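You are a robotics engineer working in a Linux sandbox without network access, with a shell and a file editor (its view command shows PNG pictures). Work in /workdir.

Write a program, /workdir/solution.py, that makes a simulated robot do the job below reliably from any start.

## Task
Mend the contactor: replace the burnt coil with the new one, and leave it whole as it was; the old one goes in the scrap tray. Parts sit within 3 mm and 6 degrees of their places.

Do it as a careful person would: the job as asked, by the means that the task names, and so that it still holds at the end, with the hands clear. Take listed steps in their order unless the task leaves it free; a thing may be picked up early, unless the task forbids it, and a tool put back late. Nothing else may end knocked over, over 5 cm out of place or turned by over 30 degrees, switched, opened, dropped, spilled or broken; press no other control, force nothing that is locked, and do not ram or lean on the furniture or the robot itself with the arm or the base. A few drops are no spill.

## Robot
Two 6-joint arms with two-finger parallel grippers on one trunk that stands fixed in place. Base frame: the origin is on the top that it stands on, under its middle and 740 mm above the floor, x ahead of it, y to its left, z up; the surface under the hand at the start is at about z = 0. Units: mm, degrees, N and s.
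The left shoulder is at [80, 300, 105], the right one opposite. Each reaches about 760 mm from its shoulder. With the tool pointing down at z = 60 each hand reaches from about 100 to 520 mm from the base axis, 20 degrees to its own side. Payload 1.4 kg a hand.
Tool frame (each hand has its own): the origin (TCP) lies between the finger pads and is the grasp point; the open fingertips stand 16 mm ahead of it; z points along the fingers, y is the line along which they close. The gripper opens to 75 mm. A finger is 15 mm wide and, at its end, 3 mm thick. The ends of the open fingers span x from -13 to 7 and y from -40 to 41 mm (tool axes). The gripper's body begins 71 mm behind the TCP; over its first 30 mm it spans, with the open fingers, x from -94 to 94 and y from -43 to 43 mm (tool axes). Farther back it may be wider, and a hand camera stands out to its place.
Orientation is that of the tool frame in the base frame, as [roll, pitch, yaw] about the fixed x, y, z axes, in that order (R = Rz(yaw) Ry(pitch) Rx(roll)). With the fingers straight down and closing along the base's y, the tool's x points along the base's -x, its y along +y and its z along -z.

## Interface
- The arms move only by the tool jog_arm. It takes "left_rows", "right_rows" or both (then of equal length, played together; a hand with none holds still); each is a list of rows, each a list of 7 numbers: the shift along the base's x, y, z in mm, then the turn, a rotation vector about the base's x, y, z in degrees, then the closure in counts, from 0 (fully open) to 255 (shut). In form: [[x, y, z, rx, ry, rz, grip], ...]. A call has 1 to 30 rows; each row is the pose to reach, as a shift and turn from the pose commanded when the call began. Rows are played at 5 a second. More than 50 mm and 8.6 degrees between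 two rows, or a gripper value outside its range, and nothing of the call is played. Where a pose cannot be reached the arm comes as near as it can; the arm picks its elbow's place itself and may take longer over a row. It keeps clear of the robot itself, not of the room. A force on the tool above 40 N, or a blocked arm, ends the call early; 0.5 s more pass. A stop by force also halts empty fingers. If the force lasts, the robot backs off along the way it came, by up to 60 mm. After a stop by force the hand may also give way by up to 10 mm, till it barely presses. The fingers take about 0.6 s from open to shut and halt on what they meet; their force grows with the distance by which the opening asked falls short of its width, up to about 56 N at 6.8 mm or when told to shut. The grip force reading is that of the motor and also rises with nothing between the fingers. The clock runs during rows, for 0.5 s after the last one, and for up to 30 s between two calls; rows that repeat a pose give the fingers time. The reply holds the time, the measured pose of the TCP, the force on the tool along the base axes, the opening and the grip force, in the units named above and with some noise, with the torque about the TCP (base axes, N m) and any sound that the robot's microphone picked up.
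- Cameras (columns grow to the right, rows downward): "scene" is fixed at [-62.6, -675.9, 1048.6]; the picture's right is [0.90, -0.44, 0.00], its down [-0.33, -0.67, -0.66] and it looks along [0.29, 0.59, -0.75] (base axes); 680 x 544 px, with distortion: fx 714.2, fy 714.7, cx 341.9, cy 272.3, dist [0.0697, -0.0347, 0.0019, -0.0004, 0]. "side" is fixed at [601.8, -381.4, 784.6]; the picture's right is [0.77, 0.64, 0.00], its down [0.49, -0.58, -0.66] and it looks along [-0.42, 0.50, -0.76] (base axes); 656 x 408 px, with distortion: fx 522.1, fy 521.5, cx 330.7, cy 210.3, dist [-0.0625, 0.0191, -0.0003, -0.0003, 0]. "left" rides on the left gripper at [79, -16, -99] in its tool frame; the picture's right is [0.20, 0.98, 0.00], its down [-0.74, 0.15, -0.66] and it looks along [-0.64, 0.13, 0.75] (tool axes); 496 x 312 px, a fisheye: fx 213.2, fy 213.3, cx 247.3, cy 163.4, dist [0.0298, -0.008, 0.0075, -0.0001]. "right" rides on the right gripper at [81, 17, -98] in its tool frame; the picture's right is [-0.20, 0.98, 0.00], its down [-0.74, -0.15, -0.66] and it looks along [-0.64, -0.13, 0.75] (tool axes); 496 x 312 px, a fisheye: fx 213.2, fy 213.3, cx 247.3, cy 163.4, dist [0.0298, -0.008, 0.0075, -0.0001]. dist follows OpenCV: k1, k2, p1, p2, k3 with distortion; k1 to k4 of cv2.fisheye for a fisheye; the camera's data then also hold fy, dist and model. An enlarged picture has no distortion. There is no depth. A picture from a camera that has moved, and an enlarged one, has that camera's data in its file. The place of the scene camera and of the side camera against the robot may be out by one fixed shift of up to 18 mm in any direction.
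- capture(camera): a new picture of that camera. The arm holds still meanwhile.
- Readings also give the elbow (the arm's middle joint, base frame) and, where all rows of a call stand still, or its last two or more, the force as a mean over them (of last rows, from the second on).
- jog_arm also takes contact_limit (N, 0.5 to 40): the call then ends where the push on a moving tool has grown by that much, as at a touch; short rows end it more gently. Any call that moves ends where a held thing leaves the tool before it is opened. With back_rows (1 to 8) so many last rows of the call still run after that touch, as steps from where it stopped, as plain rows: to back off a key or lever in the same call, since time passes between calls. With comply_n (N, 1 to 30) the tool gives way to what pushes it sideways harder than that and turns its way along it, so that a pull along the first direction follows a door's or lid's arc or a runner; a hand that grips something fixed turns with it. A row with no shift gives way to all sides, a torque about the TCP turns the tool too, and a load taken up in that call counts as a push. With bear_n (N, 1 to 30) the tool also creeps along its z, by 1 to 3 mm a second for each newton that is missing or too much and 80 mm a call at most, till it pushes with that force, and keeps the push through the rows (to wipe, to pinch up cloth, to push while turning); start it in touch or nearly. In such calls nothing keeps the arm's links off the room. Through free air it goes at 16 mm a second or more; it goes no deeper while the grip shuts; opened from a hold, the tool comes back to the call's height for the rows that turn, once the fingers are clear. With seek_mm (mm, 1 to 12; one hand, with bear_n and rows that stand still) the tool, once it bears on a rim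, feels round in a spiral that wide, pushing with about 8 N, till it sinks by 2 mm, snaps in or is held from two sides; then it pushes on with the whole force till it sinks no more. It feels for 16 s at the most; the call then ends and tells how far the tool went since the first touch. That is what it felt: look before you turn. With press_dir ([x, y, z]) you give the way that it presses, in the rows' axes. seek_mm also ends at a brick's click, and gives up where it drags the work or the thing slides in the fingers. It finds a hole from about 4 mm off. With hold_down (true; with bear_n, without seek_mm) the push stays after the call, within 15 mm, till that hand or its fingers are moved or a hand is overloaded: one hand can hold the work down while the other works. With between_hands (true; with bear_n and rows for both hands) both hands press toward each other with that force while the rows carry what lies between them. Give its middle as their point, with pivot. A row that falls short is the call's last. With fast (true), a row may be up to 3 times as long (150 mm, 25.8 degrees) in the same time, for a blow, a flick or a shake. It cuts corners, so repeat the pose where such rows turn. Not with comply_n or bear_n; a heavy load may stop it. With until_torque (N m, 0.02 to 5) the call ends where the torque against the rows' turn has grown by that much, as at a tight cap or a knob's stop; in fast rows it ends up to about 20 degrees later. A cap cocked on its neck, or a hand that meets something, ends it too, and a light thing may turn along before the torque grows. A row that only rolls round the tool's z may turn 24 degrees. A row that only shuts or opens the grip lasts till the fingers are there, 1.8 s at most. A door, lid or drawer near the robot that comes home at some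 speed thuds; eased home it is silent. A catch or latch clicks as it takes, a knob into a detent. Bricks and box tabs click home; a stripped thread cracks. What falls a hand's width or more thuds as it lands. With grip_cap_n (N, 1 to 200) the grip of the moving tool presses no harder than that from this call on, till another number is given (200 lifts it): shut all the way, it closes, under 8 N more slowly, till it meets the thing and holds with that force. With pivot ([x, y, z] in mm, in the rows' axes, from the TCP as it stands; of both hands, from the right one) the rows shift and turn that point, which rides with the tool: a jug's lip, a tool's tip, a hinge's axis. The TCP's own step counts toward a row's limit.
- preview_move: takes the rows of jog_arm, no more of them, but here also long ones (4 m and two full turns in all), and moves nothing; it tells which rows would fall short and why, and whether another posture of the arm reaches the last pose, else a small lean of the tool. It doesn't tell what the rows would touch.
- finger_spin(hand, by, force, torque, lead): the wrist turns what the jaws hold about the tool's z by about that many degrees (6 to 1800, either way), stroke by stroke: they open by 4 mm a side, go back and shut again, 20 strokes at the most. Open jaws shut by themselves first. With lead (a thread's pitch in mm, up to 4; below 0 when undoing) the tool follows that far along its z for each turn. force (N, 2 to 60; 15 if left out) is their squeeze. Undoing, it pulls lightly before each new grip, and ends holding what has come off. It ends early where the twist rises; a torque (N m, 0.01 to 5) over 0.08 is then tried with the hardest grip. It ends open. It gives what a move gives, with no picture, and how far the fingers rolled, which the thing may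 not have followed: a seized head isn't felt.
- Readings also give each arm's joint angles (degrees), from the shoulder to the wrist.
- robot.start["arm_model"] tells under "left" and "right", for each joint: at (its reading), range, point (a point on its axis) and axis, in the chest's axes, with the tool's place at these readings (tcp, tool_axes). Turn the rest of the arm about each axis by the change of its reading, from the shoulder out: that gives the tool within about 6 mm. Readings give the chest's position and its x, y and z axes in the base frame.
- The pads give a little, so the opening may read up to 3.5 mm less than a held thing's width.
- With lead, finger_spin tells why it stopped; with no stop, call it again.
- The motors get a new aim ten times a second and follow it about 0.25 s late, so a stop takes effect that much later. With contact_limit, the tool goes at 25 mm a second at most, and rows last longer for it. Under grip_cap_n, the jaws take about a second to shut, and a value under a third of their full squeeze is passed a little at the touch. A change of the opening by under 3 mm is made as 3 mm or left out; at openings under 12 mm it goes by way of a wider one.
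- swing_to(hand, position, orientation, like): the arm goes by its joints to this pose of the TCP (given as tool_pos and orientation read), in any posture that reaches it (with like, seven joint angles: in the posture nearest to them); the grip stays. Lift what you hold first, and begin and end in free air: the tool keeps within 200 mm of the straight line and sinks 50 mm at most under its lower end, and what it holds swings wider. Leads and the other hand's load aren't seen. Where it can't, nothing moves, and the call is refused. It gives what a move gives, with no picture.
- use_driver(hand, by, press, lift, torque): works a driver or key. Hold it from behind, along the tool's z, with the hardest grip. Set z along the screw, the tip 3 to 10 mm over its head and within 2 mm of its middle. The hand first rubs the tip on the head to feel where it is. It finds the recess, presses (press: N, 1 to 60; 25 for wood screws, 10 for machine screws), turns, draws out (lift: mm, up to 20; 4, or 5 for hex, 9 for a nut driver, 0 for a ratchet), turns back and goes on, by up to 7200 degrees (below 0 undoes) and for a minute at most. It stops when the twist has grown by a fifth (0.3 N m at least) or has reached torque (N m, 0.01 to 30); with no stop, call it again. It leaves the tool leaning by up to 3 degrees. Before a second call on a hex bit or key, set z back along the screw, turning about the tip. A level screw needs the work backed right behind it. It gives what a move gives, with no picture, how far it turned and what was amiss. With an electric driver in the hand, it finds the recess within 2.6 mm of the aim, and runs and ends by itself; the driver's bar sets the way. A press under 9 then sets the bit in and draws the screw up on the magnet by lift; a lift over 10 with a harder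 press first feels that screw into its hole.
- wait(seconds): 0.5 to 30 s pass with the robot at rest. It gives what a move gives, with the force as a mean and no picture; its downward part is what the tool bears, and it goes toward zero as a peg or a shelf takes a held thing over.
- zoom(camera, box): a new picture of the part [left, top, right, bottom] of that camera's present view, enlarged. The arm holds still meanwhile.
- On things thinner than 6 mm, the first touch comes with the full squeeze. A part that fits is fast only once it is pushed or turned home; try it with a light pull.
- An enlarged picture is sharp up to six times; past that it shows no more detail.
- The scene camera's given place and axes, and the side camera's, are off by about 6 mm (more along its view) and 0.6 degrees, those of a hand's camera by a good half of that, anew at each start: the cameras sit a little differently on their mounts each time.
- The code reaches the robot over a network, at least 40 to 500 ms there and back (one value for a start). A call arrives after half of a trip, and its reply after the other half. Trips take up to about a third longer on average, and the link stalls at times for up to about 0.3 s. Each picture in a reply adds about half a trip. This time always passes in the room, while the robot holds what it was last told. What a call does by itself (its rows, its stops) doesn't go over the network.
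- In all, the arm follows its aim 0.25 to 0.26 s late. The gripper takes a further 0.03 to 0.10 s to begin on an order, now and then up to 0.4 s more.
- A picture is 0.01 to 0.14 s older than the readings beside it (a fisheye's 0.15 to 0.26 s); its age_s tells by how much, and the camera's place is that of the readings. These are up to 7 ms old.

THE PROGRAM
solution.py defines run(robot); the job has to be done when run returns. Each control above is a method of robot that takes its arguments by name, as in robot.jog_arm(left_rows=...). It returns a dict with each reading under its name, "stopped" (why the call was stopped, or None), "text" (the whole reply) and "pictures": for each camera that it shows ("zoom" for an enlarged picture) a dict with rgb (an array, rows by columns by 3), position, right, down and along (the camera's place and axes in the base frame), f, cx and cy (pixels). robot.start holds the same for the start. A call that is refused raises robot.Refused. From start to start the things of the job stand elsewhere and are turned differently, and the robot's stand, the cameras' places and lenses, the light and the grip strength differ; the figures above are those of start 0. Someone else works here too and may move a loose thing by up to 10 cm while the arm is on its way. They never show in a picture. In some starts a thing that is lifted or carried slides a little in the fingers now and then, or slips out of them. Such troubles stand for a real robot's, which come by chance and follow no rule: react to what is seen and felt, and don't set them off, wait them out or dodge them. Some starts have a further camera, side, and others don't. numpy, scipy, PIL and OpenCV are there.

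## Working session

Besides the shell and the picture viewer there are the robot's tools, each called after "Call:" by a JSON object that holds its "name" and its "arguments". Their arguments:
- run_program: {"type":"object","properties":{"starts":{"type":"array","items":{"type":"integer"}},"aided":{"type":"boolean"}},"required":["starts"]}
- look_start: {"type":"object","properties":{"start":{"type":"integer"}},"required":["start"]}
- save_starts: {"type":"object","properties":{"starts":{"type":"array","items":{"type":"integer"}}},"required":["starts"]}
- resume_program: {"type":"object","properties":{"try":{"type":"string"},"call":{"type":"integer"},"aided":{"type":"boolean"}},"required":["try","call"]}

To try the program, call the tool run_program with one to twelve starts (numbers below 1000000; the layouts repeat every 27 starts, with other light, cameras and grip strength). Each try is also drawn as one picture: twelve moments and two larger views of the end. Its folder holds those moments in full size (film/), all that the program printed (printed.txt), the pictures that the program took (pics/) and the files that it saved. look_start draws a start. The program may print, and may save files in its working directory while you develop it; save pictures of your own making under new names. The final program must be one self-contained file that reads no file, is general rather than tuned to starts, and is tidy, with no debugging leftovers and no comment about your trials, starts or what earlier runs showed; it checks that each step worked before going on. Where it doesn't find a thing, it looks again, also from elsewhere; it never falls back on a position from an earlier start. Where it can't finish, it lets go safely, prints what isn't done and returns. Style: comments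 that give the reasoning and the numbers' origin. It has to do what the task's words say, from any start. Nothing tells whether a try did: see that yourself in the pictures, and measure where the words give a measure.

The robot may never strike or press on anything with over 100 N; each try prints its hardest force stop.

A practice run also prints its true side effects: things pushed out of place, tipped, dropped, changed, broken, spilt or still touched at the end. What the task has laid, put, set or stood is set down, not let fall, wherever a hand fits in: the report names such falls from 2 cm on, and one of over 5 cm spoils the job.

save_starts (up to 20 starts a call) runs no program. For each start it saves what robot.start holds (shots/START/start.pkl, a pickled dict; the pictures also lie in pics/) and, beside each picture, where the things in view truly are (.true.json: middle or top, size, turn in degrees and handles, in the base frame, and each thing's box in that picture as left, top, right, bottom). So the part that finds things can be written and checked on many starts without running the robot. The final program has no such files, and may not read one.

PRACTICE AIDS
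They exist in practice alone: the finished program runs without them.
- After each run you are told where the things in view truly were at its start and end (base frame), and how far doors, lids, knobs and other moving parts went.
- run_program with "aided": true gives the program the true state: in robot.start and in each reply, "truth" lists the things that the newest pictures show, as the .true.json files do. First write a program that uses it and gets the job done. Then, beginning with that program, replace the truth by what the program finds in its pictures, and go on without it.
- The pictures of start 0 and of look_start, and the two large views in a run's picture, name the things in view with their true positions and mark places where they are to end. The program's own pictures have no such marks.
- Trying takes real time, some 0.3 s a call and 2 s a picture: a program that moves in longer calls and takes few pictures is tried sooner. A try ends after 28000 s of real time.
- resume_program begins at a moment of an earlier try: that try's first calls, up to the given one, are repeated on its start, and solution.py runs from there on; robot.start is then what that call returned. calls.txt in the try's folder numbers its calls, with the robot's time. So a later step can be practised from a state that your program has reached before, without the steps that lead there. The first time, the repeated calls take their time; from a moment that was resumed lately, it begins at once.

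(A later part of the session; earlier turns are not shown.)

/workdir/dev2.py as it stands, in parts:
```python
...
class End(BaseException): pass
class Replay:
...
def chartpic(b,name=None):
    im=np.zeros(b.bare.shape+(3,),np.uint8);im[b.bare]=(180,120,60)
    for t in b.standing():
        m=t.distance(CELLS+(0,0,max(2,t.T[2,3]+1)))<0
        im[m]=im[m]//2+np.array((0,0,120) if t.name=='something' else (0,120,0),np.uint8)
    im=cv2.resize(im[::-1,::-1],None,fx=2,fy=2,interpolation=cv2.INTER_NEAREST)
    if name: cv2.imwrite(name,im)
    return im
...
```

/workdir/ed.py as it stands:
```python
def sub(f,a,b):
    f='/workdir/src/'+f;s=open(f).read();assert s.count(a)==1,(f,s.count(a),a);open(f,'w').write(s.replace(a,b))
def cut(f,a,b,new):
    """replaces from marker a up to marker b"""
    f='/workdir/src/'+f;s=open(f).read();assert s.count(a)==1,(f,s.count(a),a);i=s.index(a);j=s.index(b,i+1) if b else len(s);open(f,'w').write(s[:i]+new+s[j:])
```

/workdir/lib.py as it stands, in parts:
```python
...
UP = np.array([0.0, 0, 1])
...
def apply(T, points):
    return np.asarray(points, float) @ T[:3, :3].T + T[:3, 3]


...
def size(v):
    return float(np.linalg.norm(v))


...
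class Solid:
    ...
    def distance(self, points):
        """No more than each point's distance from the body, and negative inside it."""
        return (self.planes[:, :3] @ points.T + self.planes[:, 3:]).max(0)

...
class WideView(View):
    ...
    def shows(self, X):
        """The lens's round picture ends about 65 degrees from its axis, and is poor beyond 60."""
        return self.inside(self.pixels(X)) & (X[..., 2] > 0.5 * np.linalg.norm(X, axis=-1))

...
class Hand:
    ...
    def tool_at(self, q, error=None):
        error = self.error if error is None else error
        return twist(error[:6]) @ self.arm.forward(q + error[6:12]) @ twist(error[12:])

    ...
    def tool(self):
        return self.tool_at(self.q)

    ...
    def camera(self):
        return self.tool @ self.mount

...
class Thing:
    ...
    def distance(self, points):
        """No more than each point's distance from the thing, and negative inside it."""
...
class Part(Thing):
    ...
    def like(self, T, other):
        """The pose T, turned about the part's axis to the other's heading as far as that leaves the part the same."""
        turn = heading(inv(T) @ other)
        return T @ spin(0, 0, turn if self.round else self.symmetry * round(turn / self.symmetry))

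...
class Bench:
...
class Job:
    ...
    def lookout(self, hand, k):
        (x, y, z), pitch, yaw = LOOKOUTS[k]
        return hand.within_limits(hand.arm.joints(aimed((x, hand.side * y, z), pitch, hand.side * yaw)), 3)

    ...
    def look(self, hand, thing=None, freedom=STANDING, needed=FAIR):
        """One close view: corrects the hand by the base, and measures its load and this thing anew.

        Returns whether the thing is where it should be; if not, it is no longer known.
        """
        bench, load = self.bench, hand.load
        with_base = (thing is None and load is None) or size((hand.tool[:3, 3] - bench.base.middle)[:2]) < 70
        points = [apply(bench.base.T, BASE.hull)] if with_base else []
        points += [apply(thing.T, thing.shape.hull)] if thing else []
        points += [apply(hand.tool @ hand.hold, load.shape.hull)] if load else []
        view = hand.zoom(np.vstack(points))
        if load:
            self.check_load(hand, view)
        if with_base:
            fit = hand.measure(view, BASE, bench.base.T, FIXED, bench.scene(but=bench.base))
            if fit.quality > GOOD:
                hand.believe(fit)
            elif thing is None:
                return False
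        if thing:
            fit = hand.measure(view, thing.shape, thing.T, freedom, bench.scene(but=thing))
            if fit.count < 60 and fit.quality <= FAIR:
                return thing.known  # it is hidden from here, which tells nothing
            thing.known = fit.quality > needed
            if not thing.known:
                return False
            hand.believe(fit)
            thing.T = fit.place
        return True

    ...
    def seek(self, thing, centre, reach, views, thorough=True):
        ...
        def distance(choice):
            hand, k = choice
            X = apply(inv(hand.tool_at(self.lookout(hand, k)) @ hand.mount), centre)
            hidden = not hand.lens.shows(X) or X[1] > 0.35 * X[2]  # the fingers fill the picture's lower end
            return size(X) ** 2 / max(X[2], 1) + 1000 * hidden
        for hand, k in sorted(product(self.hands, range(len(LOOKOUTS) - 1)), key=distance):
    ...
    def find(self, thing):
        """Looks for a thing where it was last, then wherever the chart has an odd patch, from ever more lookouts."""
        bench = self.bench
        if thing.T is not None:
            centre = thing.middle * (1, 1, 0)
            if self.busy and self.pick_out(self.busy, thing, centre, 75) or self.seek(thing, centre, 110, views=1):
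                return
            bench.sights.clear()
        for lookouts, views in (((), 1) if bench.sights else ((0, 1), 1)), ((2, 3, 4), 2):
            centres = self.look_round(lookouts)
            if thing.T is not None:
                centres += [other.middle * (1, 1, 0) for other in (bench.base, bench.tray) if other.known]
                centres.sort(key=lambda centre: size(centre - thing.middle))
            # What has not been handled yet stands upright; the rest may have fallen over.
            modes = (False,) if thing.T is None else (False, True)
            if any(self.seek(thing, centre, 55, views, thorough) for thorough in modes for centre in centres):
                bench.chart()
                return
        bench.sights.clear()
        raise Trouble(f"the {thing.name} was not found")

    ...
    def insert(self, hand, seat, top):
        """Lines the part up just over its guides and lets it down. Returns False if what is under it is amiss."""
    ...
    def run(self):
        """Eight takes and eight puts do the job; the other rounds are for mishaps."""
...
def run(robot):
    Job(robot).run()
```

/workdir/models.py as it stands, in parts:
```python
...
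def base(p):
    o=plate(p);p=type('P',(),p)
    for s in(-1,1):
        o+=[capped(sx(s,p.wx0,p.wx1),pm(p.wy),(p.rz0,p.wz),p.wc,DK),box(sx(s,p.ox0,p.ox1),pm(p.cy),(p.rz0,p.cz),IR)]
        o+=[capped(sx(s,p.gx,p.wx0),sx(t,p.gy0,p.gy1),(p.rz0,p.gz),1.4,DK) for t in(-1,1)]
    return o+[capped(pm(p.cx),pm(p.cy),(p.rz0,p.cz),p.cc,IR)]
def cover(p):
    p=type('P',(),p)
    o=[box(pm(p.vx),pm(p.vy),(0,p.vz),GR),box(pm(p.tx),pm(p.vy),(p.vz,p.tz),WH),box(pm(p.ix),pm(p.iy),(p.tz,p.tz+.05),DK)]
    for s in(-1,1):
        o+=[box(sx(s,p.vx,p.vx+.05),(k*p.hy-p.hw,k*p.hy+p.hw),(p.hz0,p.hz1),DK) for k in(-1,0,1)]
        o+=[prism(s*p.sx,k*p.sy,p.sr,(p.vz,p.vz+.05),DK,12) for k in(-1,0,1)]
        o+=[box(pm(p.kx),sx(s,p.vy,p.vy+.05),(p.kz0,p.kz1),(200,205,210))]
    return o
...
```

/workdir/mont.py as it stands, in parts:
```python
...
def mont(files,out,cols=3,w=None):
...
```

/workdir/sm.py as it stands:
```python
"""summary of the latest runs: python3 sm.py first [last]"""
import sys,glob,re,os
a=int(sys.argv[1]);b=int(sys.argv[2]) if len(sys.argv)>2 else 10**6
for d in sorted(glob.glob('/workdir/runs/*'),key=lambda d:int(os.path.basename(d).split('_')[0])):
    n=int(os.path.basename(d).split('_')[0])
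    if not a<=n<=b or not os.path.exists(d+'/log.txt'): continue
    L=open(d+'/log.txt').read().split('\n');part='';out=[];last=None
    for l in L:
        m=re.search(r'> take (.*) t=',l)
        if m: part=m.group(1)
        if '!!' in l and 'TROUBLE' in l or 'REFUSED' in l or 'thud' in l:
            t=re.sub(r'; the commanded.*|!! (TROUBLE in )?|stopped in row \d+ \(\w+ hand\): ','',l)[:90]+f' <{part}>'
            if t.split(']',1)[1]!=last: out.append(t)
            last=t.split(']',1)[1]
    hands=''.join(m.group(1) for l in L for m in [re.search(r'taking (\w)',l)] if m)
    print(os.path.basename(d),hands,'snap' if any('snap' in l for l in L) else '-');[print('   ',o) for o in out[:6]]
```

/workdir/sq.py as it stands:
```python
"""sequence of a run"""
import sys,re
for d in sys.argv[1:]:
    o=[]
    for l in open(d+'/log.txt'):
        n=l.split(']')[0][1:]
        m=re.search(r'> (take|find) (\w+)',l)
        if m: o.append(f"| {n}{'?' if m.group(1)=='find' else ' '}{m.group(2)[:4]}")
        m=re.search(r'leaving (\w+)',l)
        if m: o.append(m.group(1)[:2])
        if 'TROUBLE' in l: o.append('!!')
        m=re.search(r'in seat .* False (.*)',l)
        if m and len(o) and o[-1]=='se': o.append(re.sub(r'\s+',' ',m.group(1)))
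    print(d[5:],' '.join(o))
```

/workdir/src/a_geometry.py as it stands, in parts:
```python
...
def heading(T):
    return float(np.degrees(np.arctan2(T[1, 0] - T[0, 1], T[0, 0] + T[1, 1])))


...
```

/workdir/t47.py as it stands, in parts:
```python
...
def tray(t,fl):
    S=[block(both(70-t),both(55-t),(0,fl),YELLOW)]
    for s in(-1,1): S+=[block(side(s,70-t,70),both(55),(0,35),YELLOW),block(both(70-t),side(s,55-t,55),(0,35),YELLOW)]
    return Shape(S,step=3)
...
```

```bash
cd /workdir && awk -F'[][]' '$2>=290 && $2<=405' runs/029_start4/log.txt | cut -c1-170 | grep -v "nudge\|gap\|route\|straight\|steer" | awk '/fit/{q=$4; if(c!=$1){if(c)print c,n,"fits best",b; c=$1;n=0;b=""}; n++; if(q>b)b=q" "$3;next}{print}' | head -120
```

```text
[290]   shut w 39.7
[293]   in seat new coil True [-0.8  0.3  0.2 -0.6  0.3 -0.1]
[293]   in seat spring True [ 1.7  0.9 -0.2  0.2 -0.3 -0. ]
[293] > put right seat t=521.0
[293]   lacking 0
[293]   leaving seat [305. -60.  54.   0.   0.   2.] q=[38. 21. 87. 73. 87. 34.] hold=[-4.1  0.  39.2  0.5 -0.   0. ]
[294] !! jog_arm stopped in row 8 (right hand): the held thing left the tool; the commanded pose is now the measured one []
[294] !! TROUBLE in carry: stopped in row 8 (right hand): the held thing left the tool; the commanded pose is now the measured one
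[294] > recover  t=523.8
[297]   rise to 137.6 got 138.0 slack 9.2
[297] > find carrier t=528.2
[297] > pick_out right carrier   t=528.2
[293] 1 fits best q=0.84 CARRIER
[298] 12 fits best q=0.54 CARRIER
[299] 10 fits best q=0.90 CARRIER
[300]   in seat new coil True [-0.8  0.3  0.2 -0.6  0.3 -0.1]
[300]   in seat spring True [ 1.7  0.9 -0.2  0.2 -0.3 -0. ]
[300] > take carrier seat t=528.2
[300]   taking right q=[  4.  20. 112.  69.  80.  19.] grasp=[  -4.    0.   25.   -0. -110.   -0.] w=40 (65, 15, 60)
[300] 2 fits best q=0.81 CARRIER
[303] 1 fits best q=0.88 CARRIER
[307]   shut w 39.7
[309]   bear [0. 0. 6.] z 37.9 lean 130.4 F [ 0.7  0.4 -0.8] M [-0.01, 0.0, 0.0]
[306] 1 fits best q=0.78 CARRIER
[311]   in seat new coil True [-0.8  0.3  0.2 -0.6  0.3 -0.1]
[311]   in seat spring True [ 1.7  0.9 -0.2  0.2 -0.3 -0. ]
[311] > put right seat t=570.9
[311]   lacking 0
[311]   leaving table [ 286. -279.   36.  -12.   99.  -29.] q=[ 16.   7. 120.  56. 116.  21.] hold=[  -6.2    0.2   24.    -0.1 -110.6   -0.1]
[312]   carry True
[311] 1 fits best q=0.75 CARRIER
[314] > set_down right  t=600.5
[322]   lower 25.0 held=True z 37.9 F [-1.9 -0.8 -2.7]
[324]   rise to 104.8 got 107.1 slack 11.5
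[313] 4 fits best q=0.71 CARRIER
[325] > find carrier t=616.8
[325] > pick_out right carrier   t=616.8
[325] 1 fits best q=0.02 CARRIER
[326] 11 fits best q=0.70 CARRIER
[327]   in seat new coil True [-0.8  0.3  0.2 -0.6  0.3 -0.1]
[327]   in seat spring True [ 1.7  0.9 -0.2  0.2 -0.3 -0. ]
[327] > take carrier seat t=616.8
[327]   taking right q=[ -1.   5. 122.  40.  90.   5.] grasp=[  7.   0.  32.   0. 115.   0.] w=40 (70, 15, 60)
[327] 2 fits best q=0.73 CARRIER
[330] 1 fits best q=0.73 CARRIER
[333] 1 fits best q=0.85 CARRIER
[336]   shut w 39.7
[335] 1 fits best q=0.89 CARRIER
[339]   in seat new coil True [-0.8  0.3  0.2 -0.6  0.3 -0.1]
[339]   in seat spring True [ 1.7  0.9 -0.2  0.2 -0.3 -0. ]
[339] > put right seat t=662.2
[339]   lacking 0
[339]   leaving table [ 348.   87.   42.   44. -126.   19.] q=[52. 37. 78. 51. 91. 11.] hold=[  7.9   0.1  31.1  -0.  115.6  -0.5]
[339] 1 fits best q=0.79 CARRIER
[343]   carry True
[342] 1 fits best q=0.84 CARRIER
[345] > set_down right  t=706.3
[351]   lower 25.0 held=True z 43.0 F [-1.4 -2.4 -1.8]
[353]   rise to 101.6 got 102.7 slack 20.1
[344] 1 fits best q=0.85 CARRIER
[354]   in seat new coil True [-0.8  0.3  0.2 -0.6  0.3 -0.1]
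[354]   in seat spring True [ 1.7  0.9 -0.2  0.2 -0.3 -0. ]
[354] > take carrier seat t=719.8
[354]   taking right q=[ 55.  18. 117.   4. 101.  10.] grasp=[ 6.  0. 36.  0. 85.  0.] w=40 (70, 15, 60)
[354] 1 fits best q=0.76 CARRIER
[357] 1 fits best q=0.89 CARRIER
[360] 1 fits best q=0.85 CARRIER
[364] 1 fits best q=0.84 CARRIER
[369] 1 fits best q=0.87 CARRIER
[372] 1 fits best q=0.83 CARRIER
[374] 1 fits best q=0.86 CARRIER
[377] 1 fits best q=0.81 CARRIER
[382]   shut w 39.7
[384]   bear [0. 0. 6.] z 39.7 lean 130.5 F [-0.5 -0.1 -3. ] M [-0.02, 0.09, 0.0]
[381] 1 fits best q=0.86 CARRIER
[386]   in seat new coil True [-0.8  0.3  0.2 -0.6  0.3 -0.1]
[386]   in seat spring True [ 1.7  0.9 -0.2  0.2 -0.3 -0. ]
[386] > put right seat t=762.9
[386]   lacking 0
[386]   leaving table [ 310. -270.   16.   26.  -26.   87.] q=[ 32.  29. 115.  74. 127. -46.] hold=[ 4.3  0.1 33.9 -0.1 84.5  0.2]
[386] 1 fits best q=0.83 CARRIER
[390]   carry True
[389] 1 fits best q=0.82 CARRIER
[392] > set_down right  t=778.5
[399]   lower 25.0 held=True z 19.6 F [ 2.1  0.6 -0.3]
[401]   rise to 95.1 got 96.6 slack 3.9
[391] 1 fits best q=0.75 CARRIER
[402] > find carrier t=791.6
[402] > pick_out right carrier   t=791.6
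[402] 1 fits best q=0.15 CARRIER
[403] 4 fits best q=0.91 CARRIER
[404]   in seat new coil True [-0.8  0.3  0.2 -0.6  0.3 -0.1]
[404]   in seat spring True [ 1.7  0.9 -0.2  0.2 -0.3 -0. ]
[404] > take carrier seat t=791.6
[404]   taking right q=[ 14.   2. 124.  57.  88. -78.] grasp=[-4.  0. 37.  0. -0.  0.] w=40 (45, 15, 60)
```

```bash
cd /workdir && cat > t49.py <<'E'
import sys;sys.path.insert(0,'v');import lib29;sys.modules['lib']=lib29
from dev2 import *
rb=Replay('runs/029_start2',until=109);j=Job(rb)
ims=[];_c=Bench.chart
def chart(b):
    r=_c(b);print(N[0],len(b.sights),[c[:2].round().tolist() for c in r]);ims.append(chartpic(b));return r
Bench.chart=chart
_s=Job.seek
def seek(s,t,c,*a,**k):
    r=_s(s,t,c,*a,**k);print('  seek',N[0],t.name,c.round(),r);return r
Job.seek=seek
try: j.run()
except End: pass
print(j.bench.new.T[:3,3],j.bench.tray.T[:3,3],j.bench.base.T[:3,3])
cv2.imwrite('v/a.png',np.vstack([np.hstack(ims[i:i+2]) for i in (0,len(ims)-2)]))
S=[s[0].rgb[:,:,::-1] for s in j.bench.sights];mont(S,'v/b.png',3)
E
python3 t49.py
```

```text
31 4 [[228.0, -386.0], [289.0, -179.0], [476.0, 103.0]]
31 4 [[228.0, -386.0], [289.0, -179.0], [476.0, 103.0], [500.0, 166.0]]
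  seek 33 scrap tray [ 228. -386.    0.] False
  seek 37 scrap tray [ 289. -179.    0.] True
37 4 [[228.0, -386.0], [476.0, 103.0], [500.0, 166.0]]
37 4 [[228.0, -386.0], [476.0, 103.0], [500.0, 166.0]]
  seek 39 new coil [ 228. -386.    0.] False
  seek 43 new coil [476. 103.   0.] False
  seek 46 new coil [500. 166.   0.] False
64 10 [[89.0, -593.0], [143.0, -594.0], [198.0, -597.0], [225.0, -384.0], [262.0, -595.0], [468.0, 100.0]]
  seek 70 new coil [  89. -593.    0.] False
  seek 79 new coil [ 143. -594.    0.] False
  seek 88 new coil [ 198. -597.    0.] False
  seek 95 new coil [ 225. -384.    0.] False
  seek 100 new coil [ 262. -595.    0.] False
  seek 108 new coil [468. 100.   0.] True
108 10 [[89.0, -593.0], [143.0, -594.0], [198.0, -597.0], [225.0, -384.0], [262.0, -595.0]]
[465.41  96.64  -0.33] [ 280.06 -180.39    0.56] [365.23  89.26   0.  ]
```

View /workdir/v/a.png

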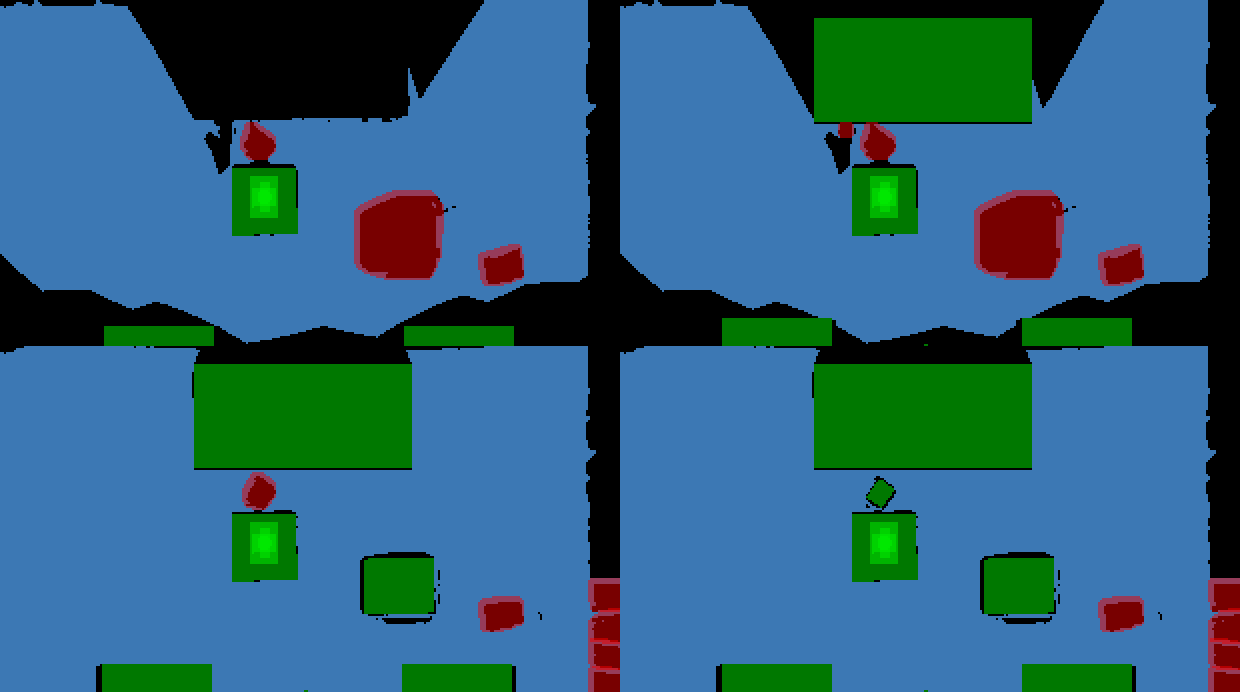

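View /workdir/v/b.png

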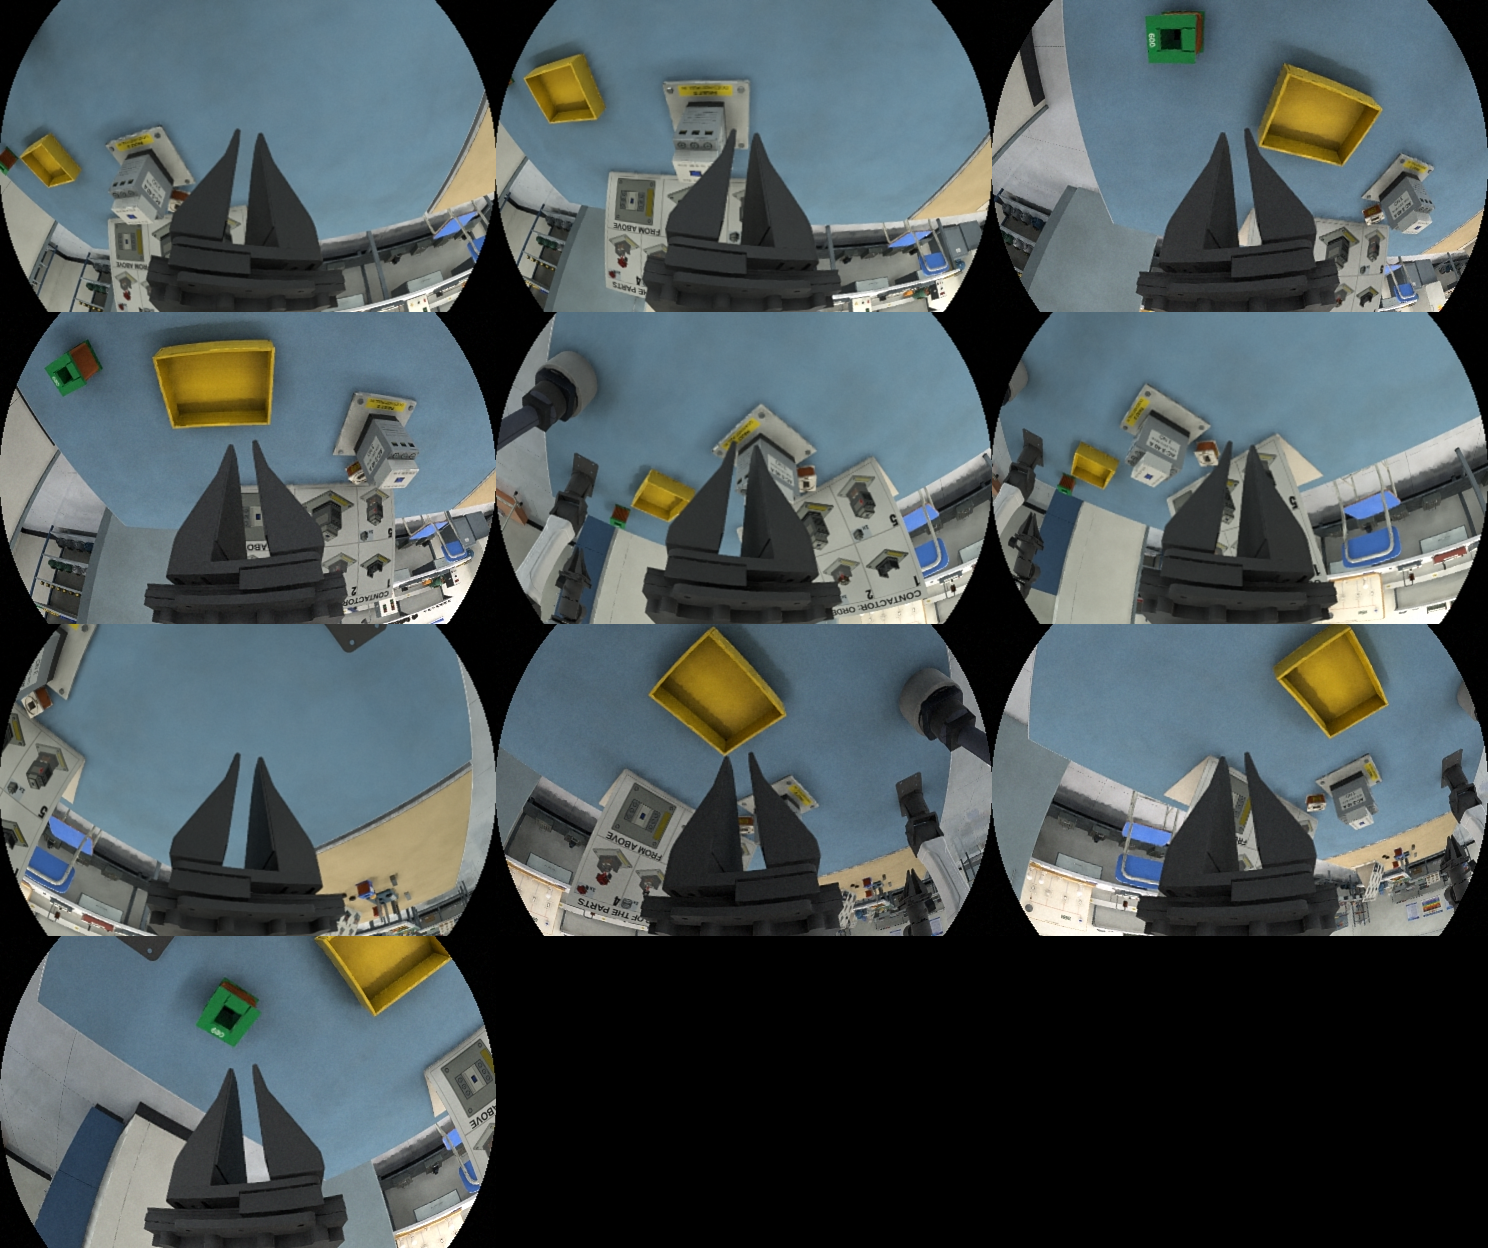

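```bash
cd /workdir && cat > t48.py <<'E'
from ed import *
cut('h_job.py','''            X = apply(inv(hand.tool_at(self.lookout(hand, k)) @ hand.mount), centre)''','''            return size(X) ** 2''','''            camera = hand.tool_at(self.lookout(hand, k)) @ hand.mount
            X, sight = apply(inv(camera), centre), np.linspace(camera[:3, 3], centre + 15 * UP, 20)
            # The fingers fill the picture's lower end, and the cover is the one part that is tall enough to hide another.
            hidden = (not hand.lens.shows(X) or X[1] > 0.35 * X[2]
                      or self.bench.cover.known and self.bench.cover.distance(sight).min() < 5)
''')
sub('h_job.py',"# The fingers fill the picture's lower end, and the cover is the one part that is tall enough to hide another.","# The fingers fill the picture's lower end, and the cover is tall enough to hide another part.")
sub('h_job.py','''                centres.sort(key=lambda centre: size(centre - thing.middle))
''','''            centres.sort(key=lambda centre: size(centre - (bench.base if thing.T is None else thing).middle))
''')
E
python3 t48.py && python3 build.py && sed -n '/def seek/,/was not found")/p' src/h_job.py; cp lib.py v/lib30.py
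```

```text
    def seek(self, thing, centre, reach, views, thorough=True):
        """Looks for the thing near a point from so many of the lookouts that see it best."""
        def distance(choice):
            hand, k = choice
            camera = hand.tool_at(self.lookout(hand, k)) @ hand.mount
            X, sight = apply(inv(camera), centre), np.linspace(camera[:3, 3], centre + 15 * UP, 20)
            # The fingers fill the picture's lower end, and the cover is tall enough to hide another part.
            hidden = (not hand.lens.shows(X) or X[1] > 0.35 * X[2]
                      or self.bench.cover.known and self.bench.cover.distance(sight).min() < 5)
            return size(X) ** 2 / max(X[2], 1) + 1000 * hidden
        for hand, k in sorted(product(self.hands, range(len(LOOKOUTS) - 1)), key=distance):
            if views and self.go_and_see(hand, k):
                if self.pick_out(hand, thing, centre, reach, thorough):
                    return True
                views -= 1
        return False

    def find(self, thing):
        """Looks for a thing where it was last, then wherever the chart has an odd patch, from ever more lookouts."""
        bench = self.bench
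        if thing.T is not None:
            centre = thing.middle * (1, 1, 0)
            if self.busy and self.pick_out(self.busy, thing, centre, 75) or self.seek(thing, centre, 110, views=1):
                return
            bench.sights.clear()
        for lookouts, views in (((), 1) if bench.sights else ((0, 1), 1)), ((2, 3, 4), 2):
            centres = self.look_round(lookouts)
            if thing.T is not None:
                centres += [other.middle * (1, 1, 0) for other in (bench.base, bench.tray) if other.known]
            centres.sort(key=lambda centre: size(centre - (bench.base if thing.T is None else thing).middle))
            # What has not been handled yet stands upright; the rest may have fallen over.
            modes = (False,) if thing.T is None else (False, True)
            if any(self.seek(thing, centre, 55, views, thorough) for thorough in modes for centre in centres):
                bench.chart()
                return
        bench.sights.clear()
        raise Trouble(f"the {thing.name} was not found")
```

Call:
{"name": "run_program", "arguments": {"starts": [12,14,1,5,6,7]}}

```text
start 12: the program ran to its end; ended at 660 s after 371 calls; force stops 0; side effects: none; picture: runs/030_start12/film.png
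truly, at the start (base frame, mm): new coil middle [324.0, 111.0, 16.0], turned 159.0 degrees; contactor cover middle [300.0, -20.0, 69.0], turned -90.0 degrees; scrap tray top [243.0, -325.0, 3.0], turned -105.0 degrees; scrap tray middle [243.0, -325.0, 18.0], turned -105.0 degrees; leaflet middle [541.0, -9.0, 133.0], turned -92.0 degrees; green coil middle [150.0, -480.0, 25.0], turned 9.0 degrees
truly, at the end (base frame, mm): new coil middle [301.0, -19.0, 36.0], turned 90.0 degrees; contact carrier middle [299.0, -20.0, 79.0], turned -90.0 degrees; contactor cover middle [300.0, -20.0, 69.0], turned -90.0 degrees; burnt coil middle [239.0, -323.0, 20.0], turned -179.0 degrees; scrap tray top [243.0, -325.0, 3.0], turned -105.0 degrees; green coil middle [150.0, -480.0, 25.0], turned 9.0 degrees; scrap tray middle [243.0, -325.0, 18.0], turned -105.0 degrees
The contactor is mended, and the burnt coil is in the scrap tray.

start 14: the program ran to its end; ended at 587 s after 335 calls; force stops 0; side effects: none; picture: runs/030_start14/film.png
truly, at the start (base frame, mm): new coil middle [324.0, 183.0, 16.0], turned -94.0 degrees; contactor cover middle [350.0, 30.0, 69.0], turned -90.0 degrees; scrap tray top [279.0, -242.0, 3.0], turned -80.0 degrees; scrap tray middle [279.0, -242.0, 18.0], turned -80.0 degrees; leaflet middle [584.0, 129.0, 133.0], turned -104.0 degrees; green coil middle [200.0, -430.0, 25.0], turned 9.0 degrees
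truly, at the end (base frame, mm): new coil middle [351.0, 29.0, 36.0], turned -90.0 degrees; return spring middle [351.0, 30.0, 58.0], turned -93.0 degrees; contact carrier middle [349.0, 29.0, 79.0], turned -90.0 degrees; contactor cover middle [350.0, 30.0, 69.0], turned -90.0 degrees; burnt coil middle [280.0, -241.0, 20.0], turned -150.0 degrees; scrap tray top [279.0, -242.0, 3.0], turned -80.0 degrees; green coil middle [200.0, -430.0, 25.0], turned 9.0 degrees; scrap tray middle [279.0, -242.0, 18.0], turned -80.0 degrees
The contactor is mended, and the burnt coil is in the scrap tray.

start 1: the program ran to its end; ended at 601 s after 360 calls; force stops 0; side effects: none; picture: runs/030_start1/film.png
truly, at the start (base frame, mm): new coil middle [133.0, -31.0, 16.0], turned 52.0 degrees; contactor cover middle [250.0, -20.0, 69.0], turned -90.0 degrees; scrap tray top [269.0, -176.0, 3.0], turned -88.0 degrees; scrap tray middle [269.0, -176.0, 18.0], turned -88.0 degrees; leaflet middle [485.0, -103.0, 133.0], turned -88.0 degrees; green coil middle [100.0, -480.0, 25.0], turned 9.0 degrees
truly, at the end (base frame, mm): new coil middle [251.0, -20.0, 36.0], turned -90.0 degrees; return spring middle [251.0, -21.0, 58.0], turned -97.0 degrees; contact carrier middle [251.0, -20.0, 79.0], turned -90.0 degrees; contactor cover middle [250.0, -20.0, 69.0], turned -90.0 degrees; burnt coil middle [267.0, -176.0, 20.0], turned -60.0 degrees; scrap tray top [269.0, -176.0, 3.0], turned -88.0 degrees; green coil middle [100.0, -480.0, 25.0], turned 9.0 degrees; scrap tray middle [269.0, -176.0, 18.0], turned -88.0 degrees
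The contactor is mended, and the burnt coil is in the scrap tray.

start 5: the program ran to its end; ended at 607 s after 376 calls; force stops 0; side effects: none; picture: runs/030_start5/film.png
truly, at the start (base frame, mm): new coil middle [454.0, -113.0, 16.0], turned 166.0 degrees; contactor cover middle [350.0, 30.0, 69.0], turned -90.0 degrees; scrap tray top [273.0, -230.0, 3.0], turned -124.0 degrees; scrap tray middle [273.0, -230.0, 18.0], turned -124.0 degrees; green coil middle [200.0, -430.0, 25.0], turned 9.0 degrees; leaflet middle [620.0, 111.0, 133.0], turned -92.0 degrees
truly, at the end (base frame, mm): new coil middle [351.0, 29.0, 36.0], turned 90.0 degrees; return spring middle [351.0, 30.0, 58.0], turned -92.0 degrees; contactor cover middle [350.0, 30.0, 69.0], turned -90.0 degrees; burnt coil middle [275.0, -228.0, 20.0], turned -151.0 degrees; scrap tray top [273.0, -230.0, 3.0], turned -124.0 degrees; green coil middle [200.0, -430.0, 25.0], turned 9.0 degrees; scrap tray middle [273.0, -230.0, 18.0], turned -124.0 degrees
The contactor is mended, and the burnt coil is in the scrap tray.

start 6: the program ran to its end; ended at 651 s after 363 calls; force stops 0; side effects: none; picture: runs/030_start6/film.png
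truly, at the start (base frame, mm): new coil middle [397.0, 81.0, 16.0], turned 137.0 degrees; contactor cover middle [350.0, -20.0, 69.0], turned -90.0 degrees; scrap tray top [464.0, -309.0, 3.0], turned -48.0 degrees; scrap tray middle [464.0, -309.0, 18.0], turned -48.0 degrees; green coil middle [200.0, -480.0, 25.0], turned 9.0 degrees; leaflet middle [622.0, 51.0, 133.0], turned -89.0 degrees
truly, at the end (base frame, mm): new coil middle [351.0, -19.0, 36.0], turned 90.0 degrees; contactor cover middle [350.0, -20.0, 69.0], turned -90.0 degrees; burnt coil middle [462.0, -308.0, 20.0], turned -88.0 degrees; scrap tray top [464.0, -309.0, 3.0], turned -48.0 degrees; green coil middle [200.0, -480.0, 25.0], turned 9.0 degrees; scrap tray middle [464.0, -309.0, 18.0], turned -48.0 degrees
The contactor is mended, and the burnt coil is in the scrap tray.

start 7: the program ran to its end; ended at 721 s after 338 calls; force stops 0; side effects: none; picture: runs/030_start7/film.png
truly, at the start (base frame, mm): new coil middle [330.0, 143.0, 16.0], turned -21.0 degrees; contactor cover middle [350.0, 30.0, 69.0], turned -90.0 degrees; scrap tray top [377.0, -206.0, 3.0], turned -105.0 degrees; scrap tray middle [377.0, -206.0, 18.0], turned -105.0 degrees; green coil middle [200.0, -430.0, 25.0], turned 9.0 degrees; leaflet middle [598.0, 86.0, 133.0], turned -94.0 degrees
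truly, at the end (base frame, mm): new coil middle [351.0, 29.0, 36.0], turned -90.0 degrees; return spring middle [351.0, 30.0, 58.0], turned -93.0 degrees; contactor cover middle [350.0, 30.0, 69.0], turned -90.0 degrees; burnt coil middle [376.0, -208.0, 20.0], turned -90.0 degrees; green coil middle [200.0, -430.0, 25.0], turned 9.0 degrees; scrap tray middle [377.0, -206.0, 18.0], turned -105.0 degrees
The contactor is mended, and the burnt coil is in the scrap tray.
```

```bash
cd /workdir && python3 sm.py 30; python3 sq.py runs/030*; tail -qn1 runs/030*/log.txt; cat > t50.py <<'E'
from dev2 import *
rb=Replay(sys.argv[1]);j=Job(rb)
_l=Job.look
def look(s,hand,thing=None,*a,**k):
    r=_l(s,hand,thing,*a,**k);b=s.bench
    if thing is b.spring and r: print(N[0],'seen',round(heading(inv(b.base.T)@b.spring.T),1),end='; ')
    if hand.load is b.spring: print(N[0],'held',round(heading(inv(b.base.T)@hand.tool@hand.hold),1),end='; ')
    if N[0]>int(sys.argv[2]): raise End()
    return r
Job.look=look
try: j.run()
except End: pass
print()
E
(python3 t50.py runs/030_start1 300 > v/o1.txt &  python3 t50.py runs/030_start14 280 > v/o2.txt; wait); cat v/o1.txt v/o2.txt
```

```text
030_start6 rrrrllrrr snap
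030_start5 llllrlll snap
030_start14 llllllll snap
030_start1 rlrrrrllr snap
    [253] carry: the held thing left the tool <carrier seat>
030_start12 rlrrrrrlr snap
030_start7 lllrrlll snap
030_start1 | 31?scra | 37?new | 40 cove ta | 70 carr ta | 103 spri ta | 133 burn tr | 158 new se | 195 spri se | 233?spri | 237 carr se !! | 256?carr | 259 carr se | 305 cove se se
030_start12 | 31?scra | 40?new | 45 cove ta | 84 carr ta | 112 spri ta | 144 burn ta | 176 burn tr | 203 new se | 243 spri se | 279 carr se | 326 cove se
030_start14 | 31?scra | 44?new | 49 cove ta | 82 carr ta | 107 spri ta | 138 burn tr | 168 new se | 211 spri se | 246 carr se | 285 cove se
030_start5 | 31?scra | 38?new | 42 cove ta | 75 carr ta | 103 spri ta | 134 burn tr | 159 new se | 234 spri se | 272 carr se | 326 cove se
030_start6 | 31?scra | 41?new | 47 cove ta | 78 carr ta | 108 spri ta | 145 burn tr | 176 new | 180?new | 182 new se | 234 spri se | 277 carr se | 323 cove se
030_start7 | 31?scra | 41?new | 47 cove ta | 79 carr ta | 110 spri ta | 141 burn tr | 176 new se | 217 spri se | 247 carr se | 289 cove se
[360] real 736.0863389968872 cpu 57.519543423
[371] real 791.1833598613739 cpu 56.472077053
[335] real 679.1740458011627 cpu 44.155341746
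[376] real 724.5040235519409 cpu 51.639844215
[363] real 738.6335251331329 cpu 52.080113958
[338] real 797.4379634857178 cpu 46.470732405
107 seen -0.8; 110 seen -1.3; 114 held -1.1; 117 held -89.8; 119 held -90.6; 133 seen -87.6; 198 seen -86.0; 201 seen -84.5; 203 seen -83.0; 207 held -83.0; 210 held -11.4; 212 held 0.3; 213 held 0.1; 217 held 0.0; 220 held -0.5; 224 held 0.1; 276 seen 1.0; 
110 seen -0.8; 113 seen -0.9; 117 seen -1.2; 121 held -1.0; 123 held -20.1; 125 held -29.5; 138 seen -29.0; 214 seen -26.4; 217 seen -26.1; 221 seen -25.8; 225 held -25.5; 227 held -12.8; 229 held -0.5; 230 held -0.8; 234 held -0.4; 238 held -0.1; 246 seen 0.0; 
```

```bash
cd /workdir && awk -F'[][]' '$2>=170 && $2<=234' runs/030_start5/log.txt | cut -c1-150 | grep -v "fit BASE\|route" | head -100
```

```text
[170]   nudge z 23.5 short [-0.2 -0.3  0.3  0.2 -0.  -0.8] F [3.  1.5 0.8] fr [-0.7 -0.6  0.6  0.4]
[171]     fit NEW_COIL q=0.86 n=659 f=553 d=[ 0.2  1.8 -0.4  0.4  0.2  0.3]
[171]     gap 2.06 0.20
[173]   nudge z 23.4 short [-0.2  0.2  0.  -0.2 -0.  -0.3] F [-1.1  0.3 -0.1] fr [-0.7 -0.6  0.6  0.4]
[174]     fit NEW_COIL q=0.85 n=658 f=555 d=[-0.6 -0.3 -0.1 -0.   0.  -0.1]
[174]     gap 1.75 0.11
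[176]   nudge z 23.4 short [-0.4  0.6 -0.3 -0.   0.  -0.1] F [ 0.7 -0.4  0.5] fr [-0.7 -0.6  0.6  0.4]
[177]     fit NEW_COIL q=0.87 n=658 f=556 d=[-0.2 -0.1  0.2 -0.  -0.  -0. ]
[177]     gap 0.94 0.32
[178]   shut w 45.4
[179]   straight r to [ 448.9 -112.4   30.5] short [ 0.8  1.2  3.6  0.2 -0.4  0.1] F [2.2 1.6 1.3] w 45.4
[180]   bear [0. 0. 6.] z 35.4 lean 2.2 F [-1.7 -0.2 -2.7] M [-0.03, -0.01, 0.0]
[181]   straight r to [ 448.9 -112.4   38.5] short [ 1.   1.3  2.1  0.1 -0.3  0.1] F [-0.6 -0.2  0. ] w 45.4
[182]     fit NEW_COIL q=0.86 n=641 f=556 d=[-1.2 -0.9 -0.3 -0.3 -0.  -0.2]
[182] > put right seat t=322.6
[182]   lacking 0
[182]   leaving seat [343.  34.  20.   0.   0.   1.] q=[ 52.  32.  81.  51. 106.  44.] hold=[ -5.1   0.3  24.1   0.5 -20.    0.4]
[184]     fit NEW_COIL q=0.87 n=641 f=553 d=[-0.1  0.1  0.1  0.3  0.2  0.2]
[185]   carry True
[185] > insert right   t=331.5
[185] > steer right new coil    t=331.5
[186]     fit NEW_COIL q=0.87 n=645 f=439 d=[-0.1 -0.1 -0.  -0.2  0.2 -0.1]
[186]     gap 3.40 0.00
[189]   nudge z 94.2 short [ 0.2 -0.6 -0.9  0.9 -0.2  0.7] F [-0.9 -0.4 -1.2] fr [-0.7 -0.4  0.4  0.4]
[190]     fit NEW_COIL q=0.90 n=646 f=437 d=[-0.1  0.   0.   0.   0.   0.1]
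[190]     gap 0.72 0.00
[190] > steer right new coil    t=336.7
[191]     fit NEW_COIL q=0.89 n=645 f=437 d=[-0.   0.   0.   0.2 -0.   0.1]
[191]     gap 0.73 22.94
[192]   straight r to [338.1  34.5  72.5] short [ 0.2  0.1  4.4  0.3 -0.5  0.2] F [-2.  -2.8 -1.6] w 45.4
[196]   nudge z 72.5 short [-0.3 -0.4  1.4 -0.4 -0.6 -0.6] F [-0.2  0.9 -0.3] fr [-1.2 -0.4  0.4  0.4]
[197]     fit NEW_COIL q=0.84 n=601 f=391 d=[-0.5  0.   0.2 -0.   0.3 -0.1]
[197]     gap 1.37 -1.47
[201]   nudge z 72.3 short [-0.5 -0.6  0.8 -0.7 -0.4  0.6] F [ 0.2  1.3 -0.9] fr [-1.2 -0.4  0.4  0.3]
[202]     fit NEW_COIL q=0.84 n=610 f=392 d=[ 0.5 -0.  -0.2 -0.1 -0.2  0. ]
[202]     gap 1.93 -0.64
[206]   nudge z 72.5 short [-0.4 -0.3  1.  -0.4 -0.2 -1. ] F [-0.4 -0.9 -1.8] fr [-1.2 -0.4  0.4  0.3]
[207]     fit NEW_COIL q=0.85 n=599 f=389 d=[ 0.4 -0.  -0.1  0.2 -0.2  0.1]
[207]     gap 1.61 -0.44
[211]   nudge z 72.7 short [-1.  -0.   0.7 -0.8  0.1  0.1] F [ 0.2  0.  -1.4] fr [-1.2 -0.4  0.4  0.3]
[212]     fit NEW_COIL q=0.86 n=621 f=393 d=[ 0.   0.   0.  -0.   0.   0.1]
[212]     gap 1.69 -0.29
[214]   nudge z 72.7 short [-0.4  0.1  0.7 -1.1 -0.5 -0.1] F [ 0.8  1.1 -1. ] fr [-1.2 -0.4  0.4  0.3]
[215]     fit NEW_COIL q=0.86 n=599 f=398 d=[-0.3 -0.   0.1 -0.   0.2 -0. ]
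[215]     gap 1.59 -0.29
[219]   nudge z 72.6 short [-0.2  1.4  0.3 -0.5 -0.4  0.3] F [ 0.5  1.5 -0.9] fr [-1.2 -0.5  0.4  0.3]
[220]     fit NEW_COIL q=0.80 n=622 f=396 d=[ 0.2  0.  -0.   0.1 -0.2  0. ]
[220]     gap 1.04 0.01
[223]   lower 6.0 held=False z 43.1 F [-1.6 -2.  -2. ]
[224]   straight r to [337.8  34.5  47.2] short [ 1.1  0.3 -0.3 -0.1 -0.4  0.2] F [-0.4 -0.8 -3. ] w 45.4
[230]   lower 6.2 held=True z 19.7 F [-0.1 -2.  -1.7]
[231]     fit NEW_COIL q=0.86 n=224 f=353 d=[ 1.6 -0.3 -0.7 -0.2 -0.9 -0.3]
[233]   rise to 79.6 got 85.7 slack 27.2
[234]     fit NEW_COIL q=0.94 n=369 f=426 d=[-1.4  0.1  0.6 -0.2  0.5  0.1]
[234]   in seat new coil True [-0.8 -0.7  0.3 -0.6  0.5 -0.4]
[234] > take spring seat t=389.7
[234]   taking left q=[ 73.  21. 100.  42.  86. -18.] grasp=[ -5.   3.  22.  -4. -15. -30.] w=30 (30, 15, 50)
```

```bash
cd /workdir && cat > t48.py <<'E'
from ed import *
sub('h_job.py','''            thing.T = fit.place
''','''            # A turn of the spring hardly shows, so its heading is better known from how it was handled.
            thing.T = thing.like(fit.place, thing.T) if thing is bench.spring else fit.place
''')
E
python3 t48.py && python3 build.py && cp lib.py v/lib31.py
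```

```text
(no output)
```

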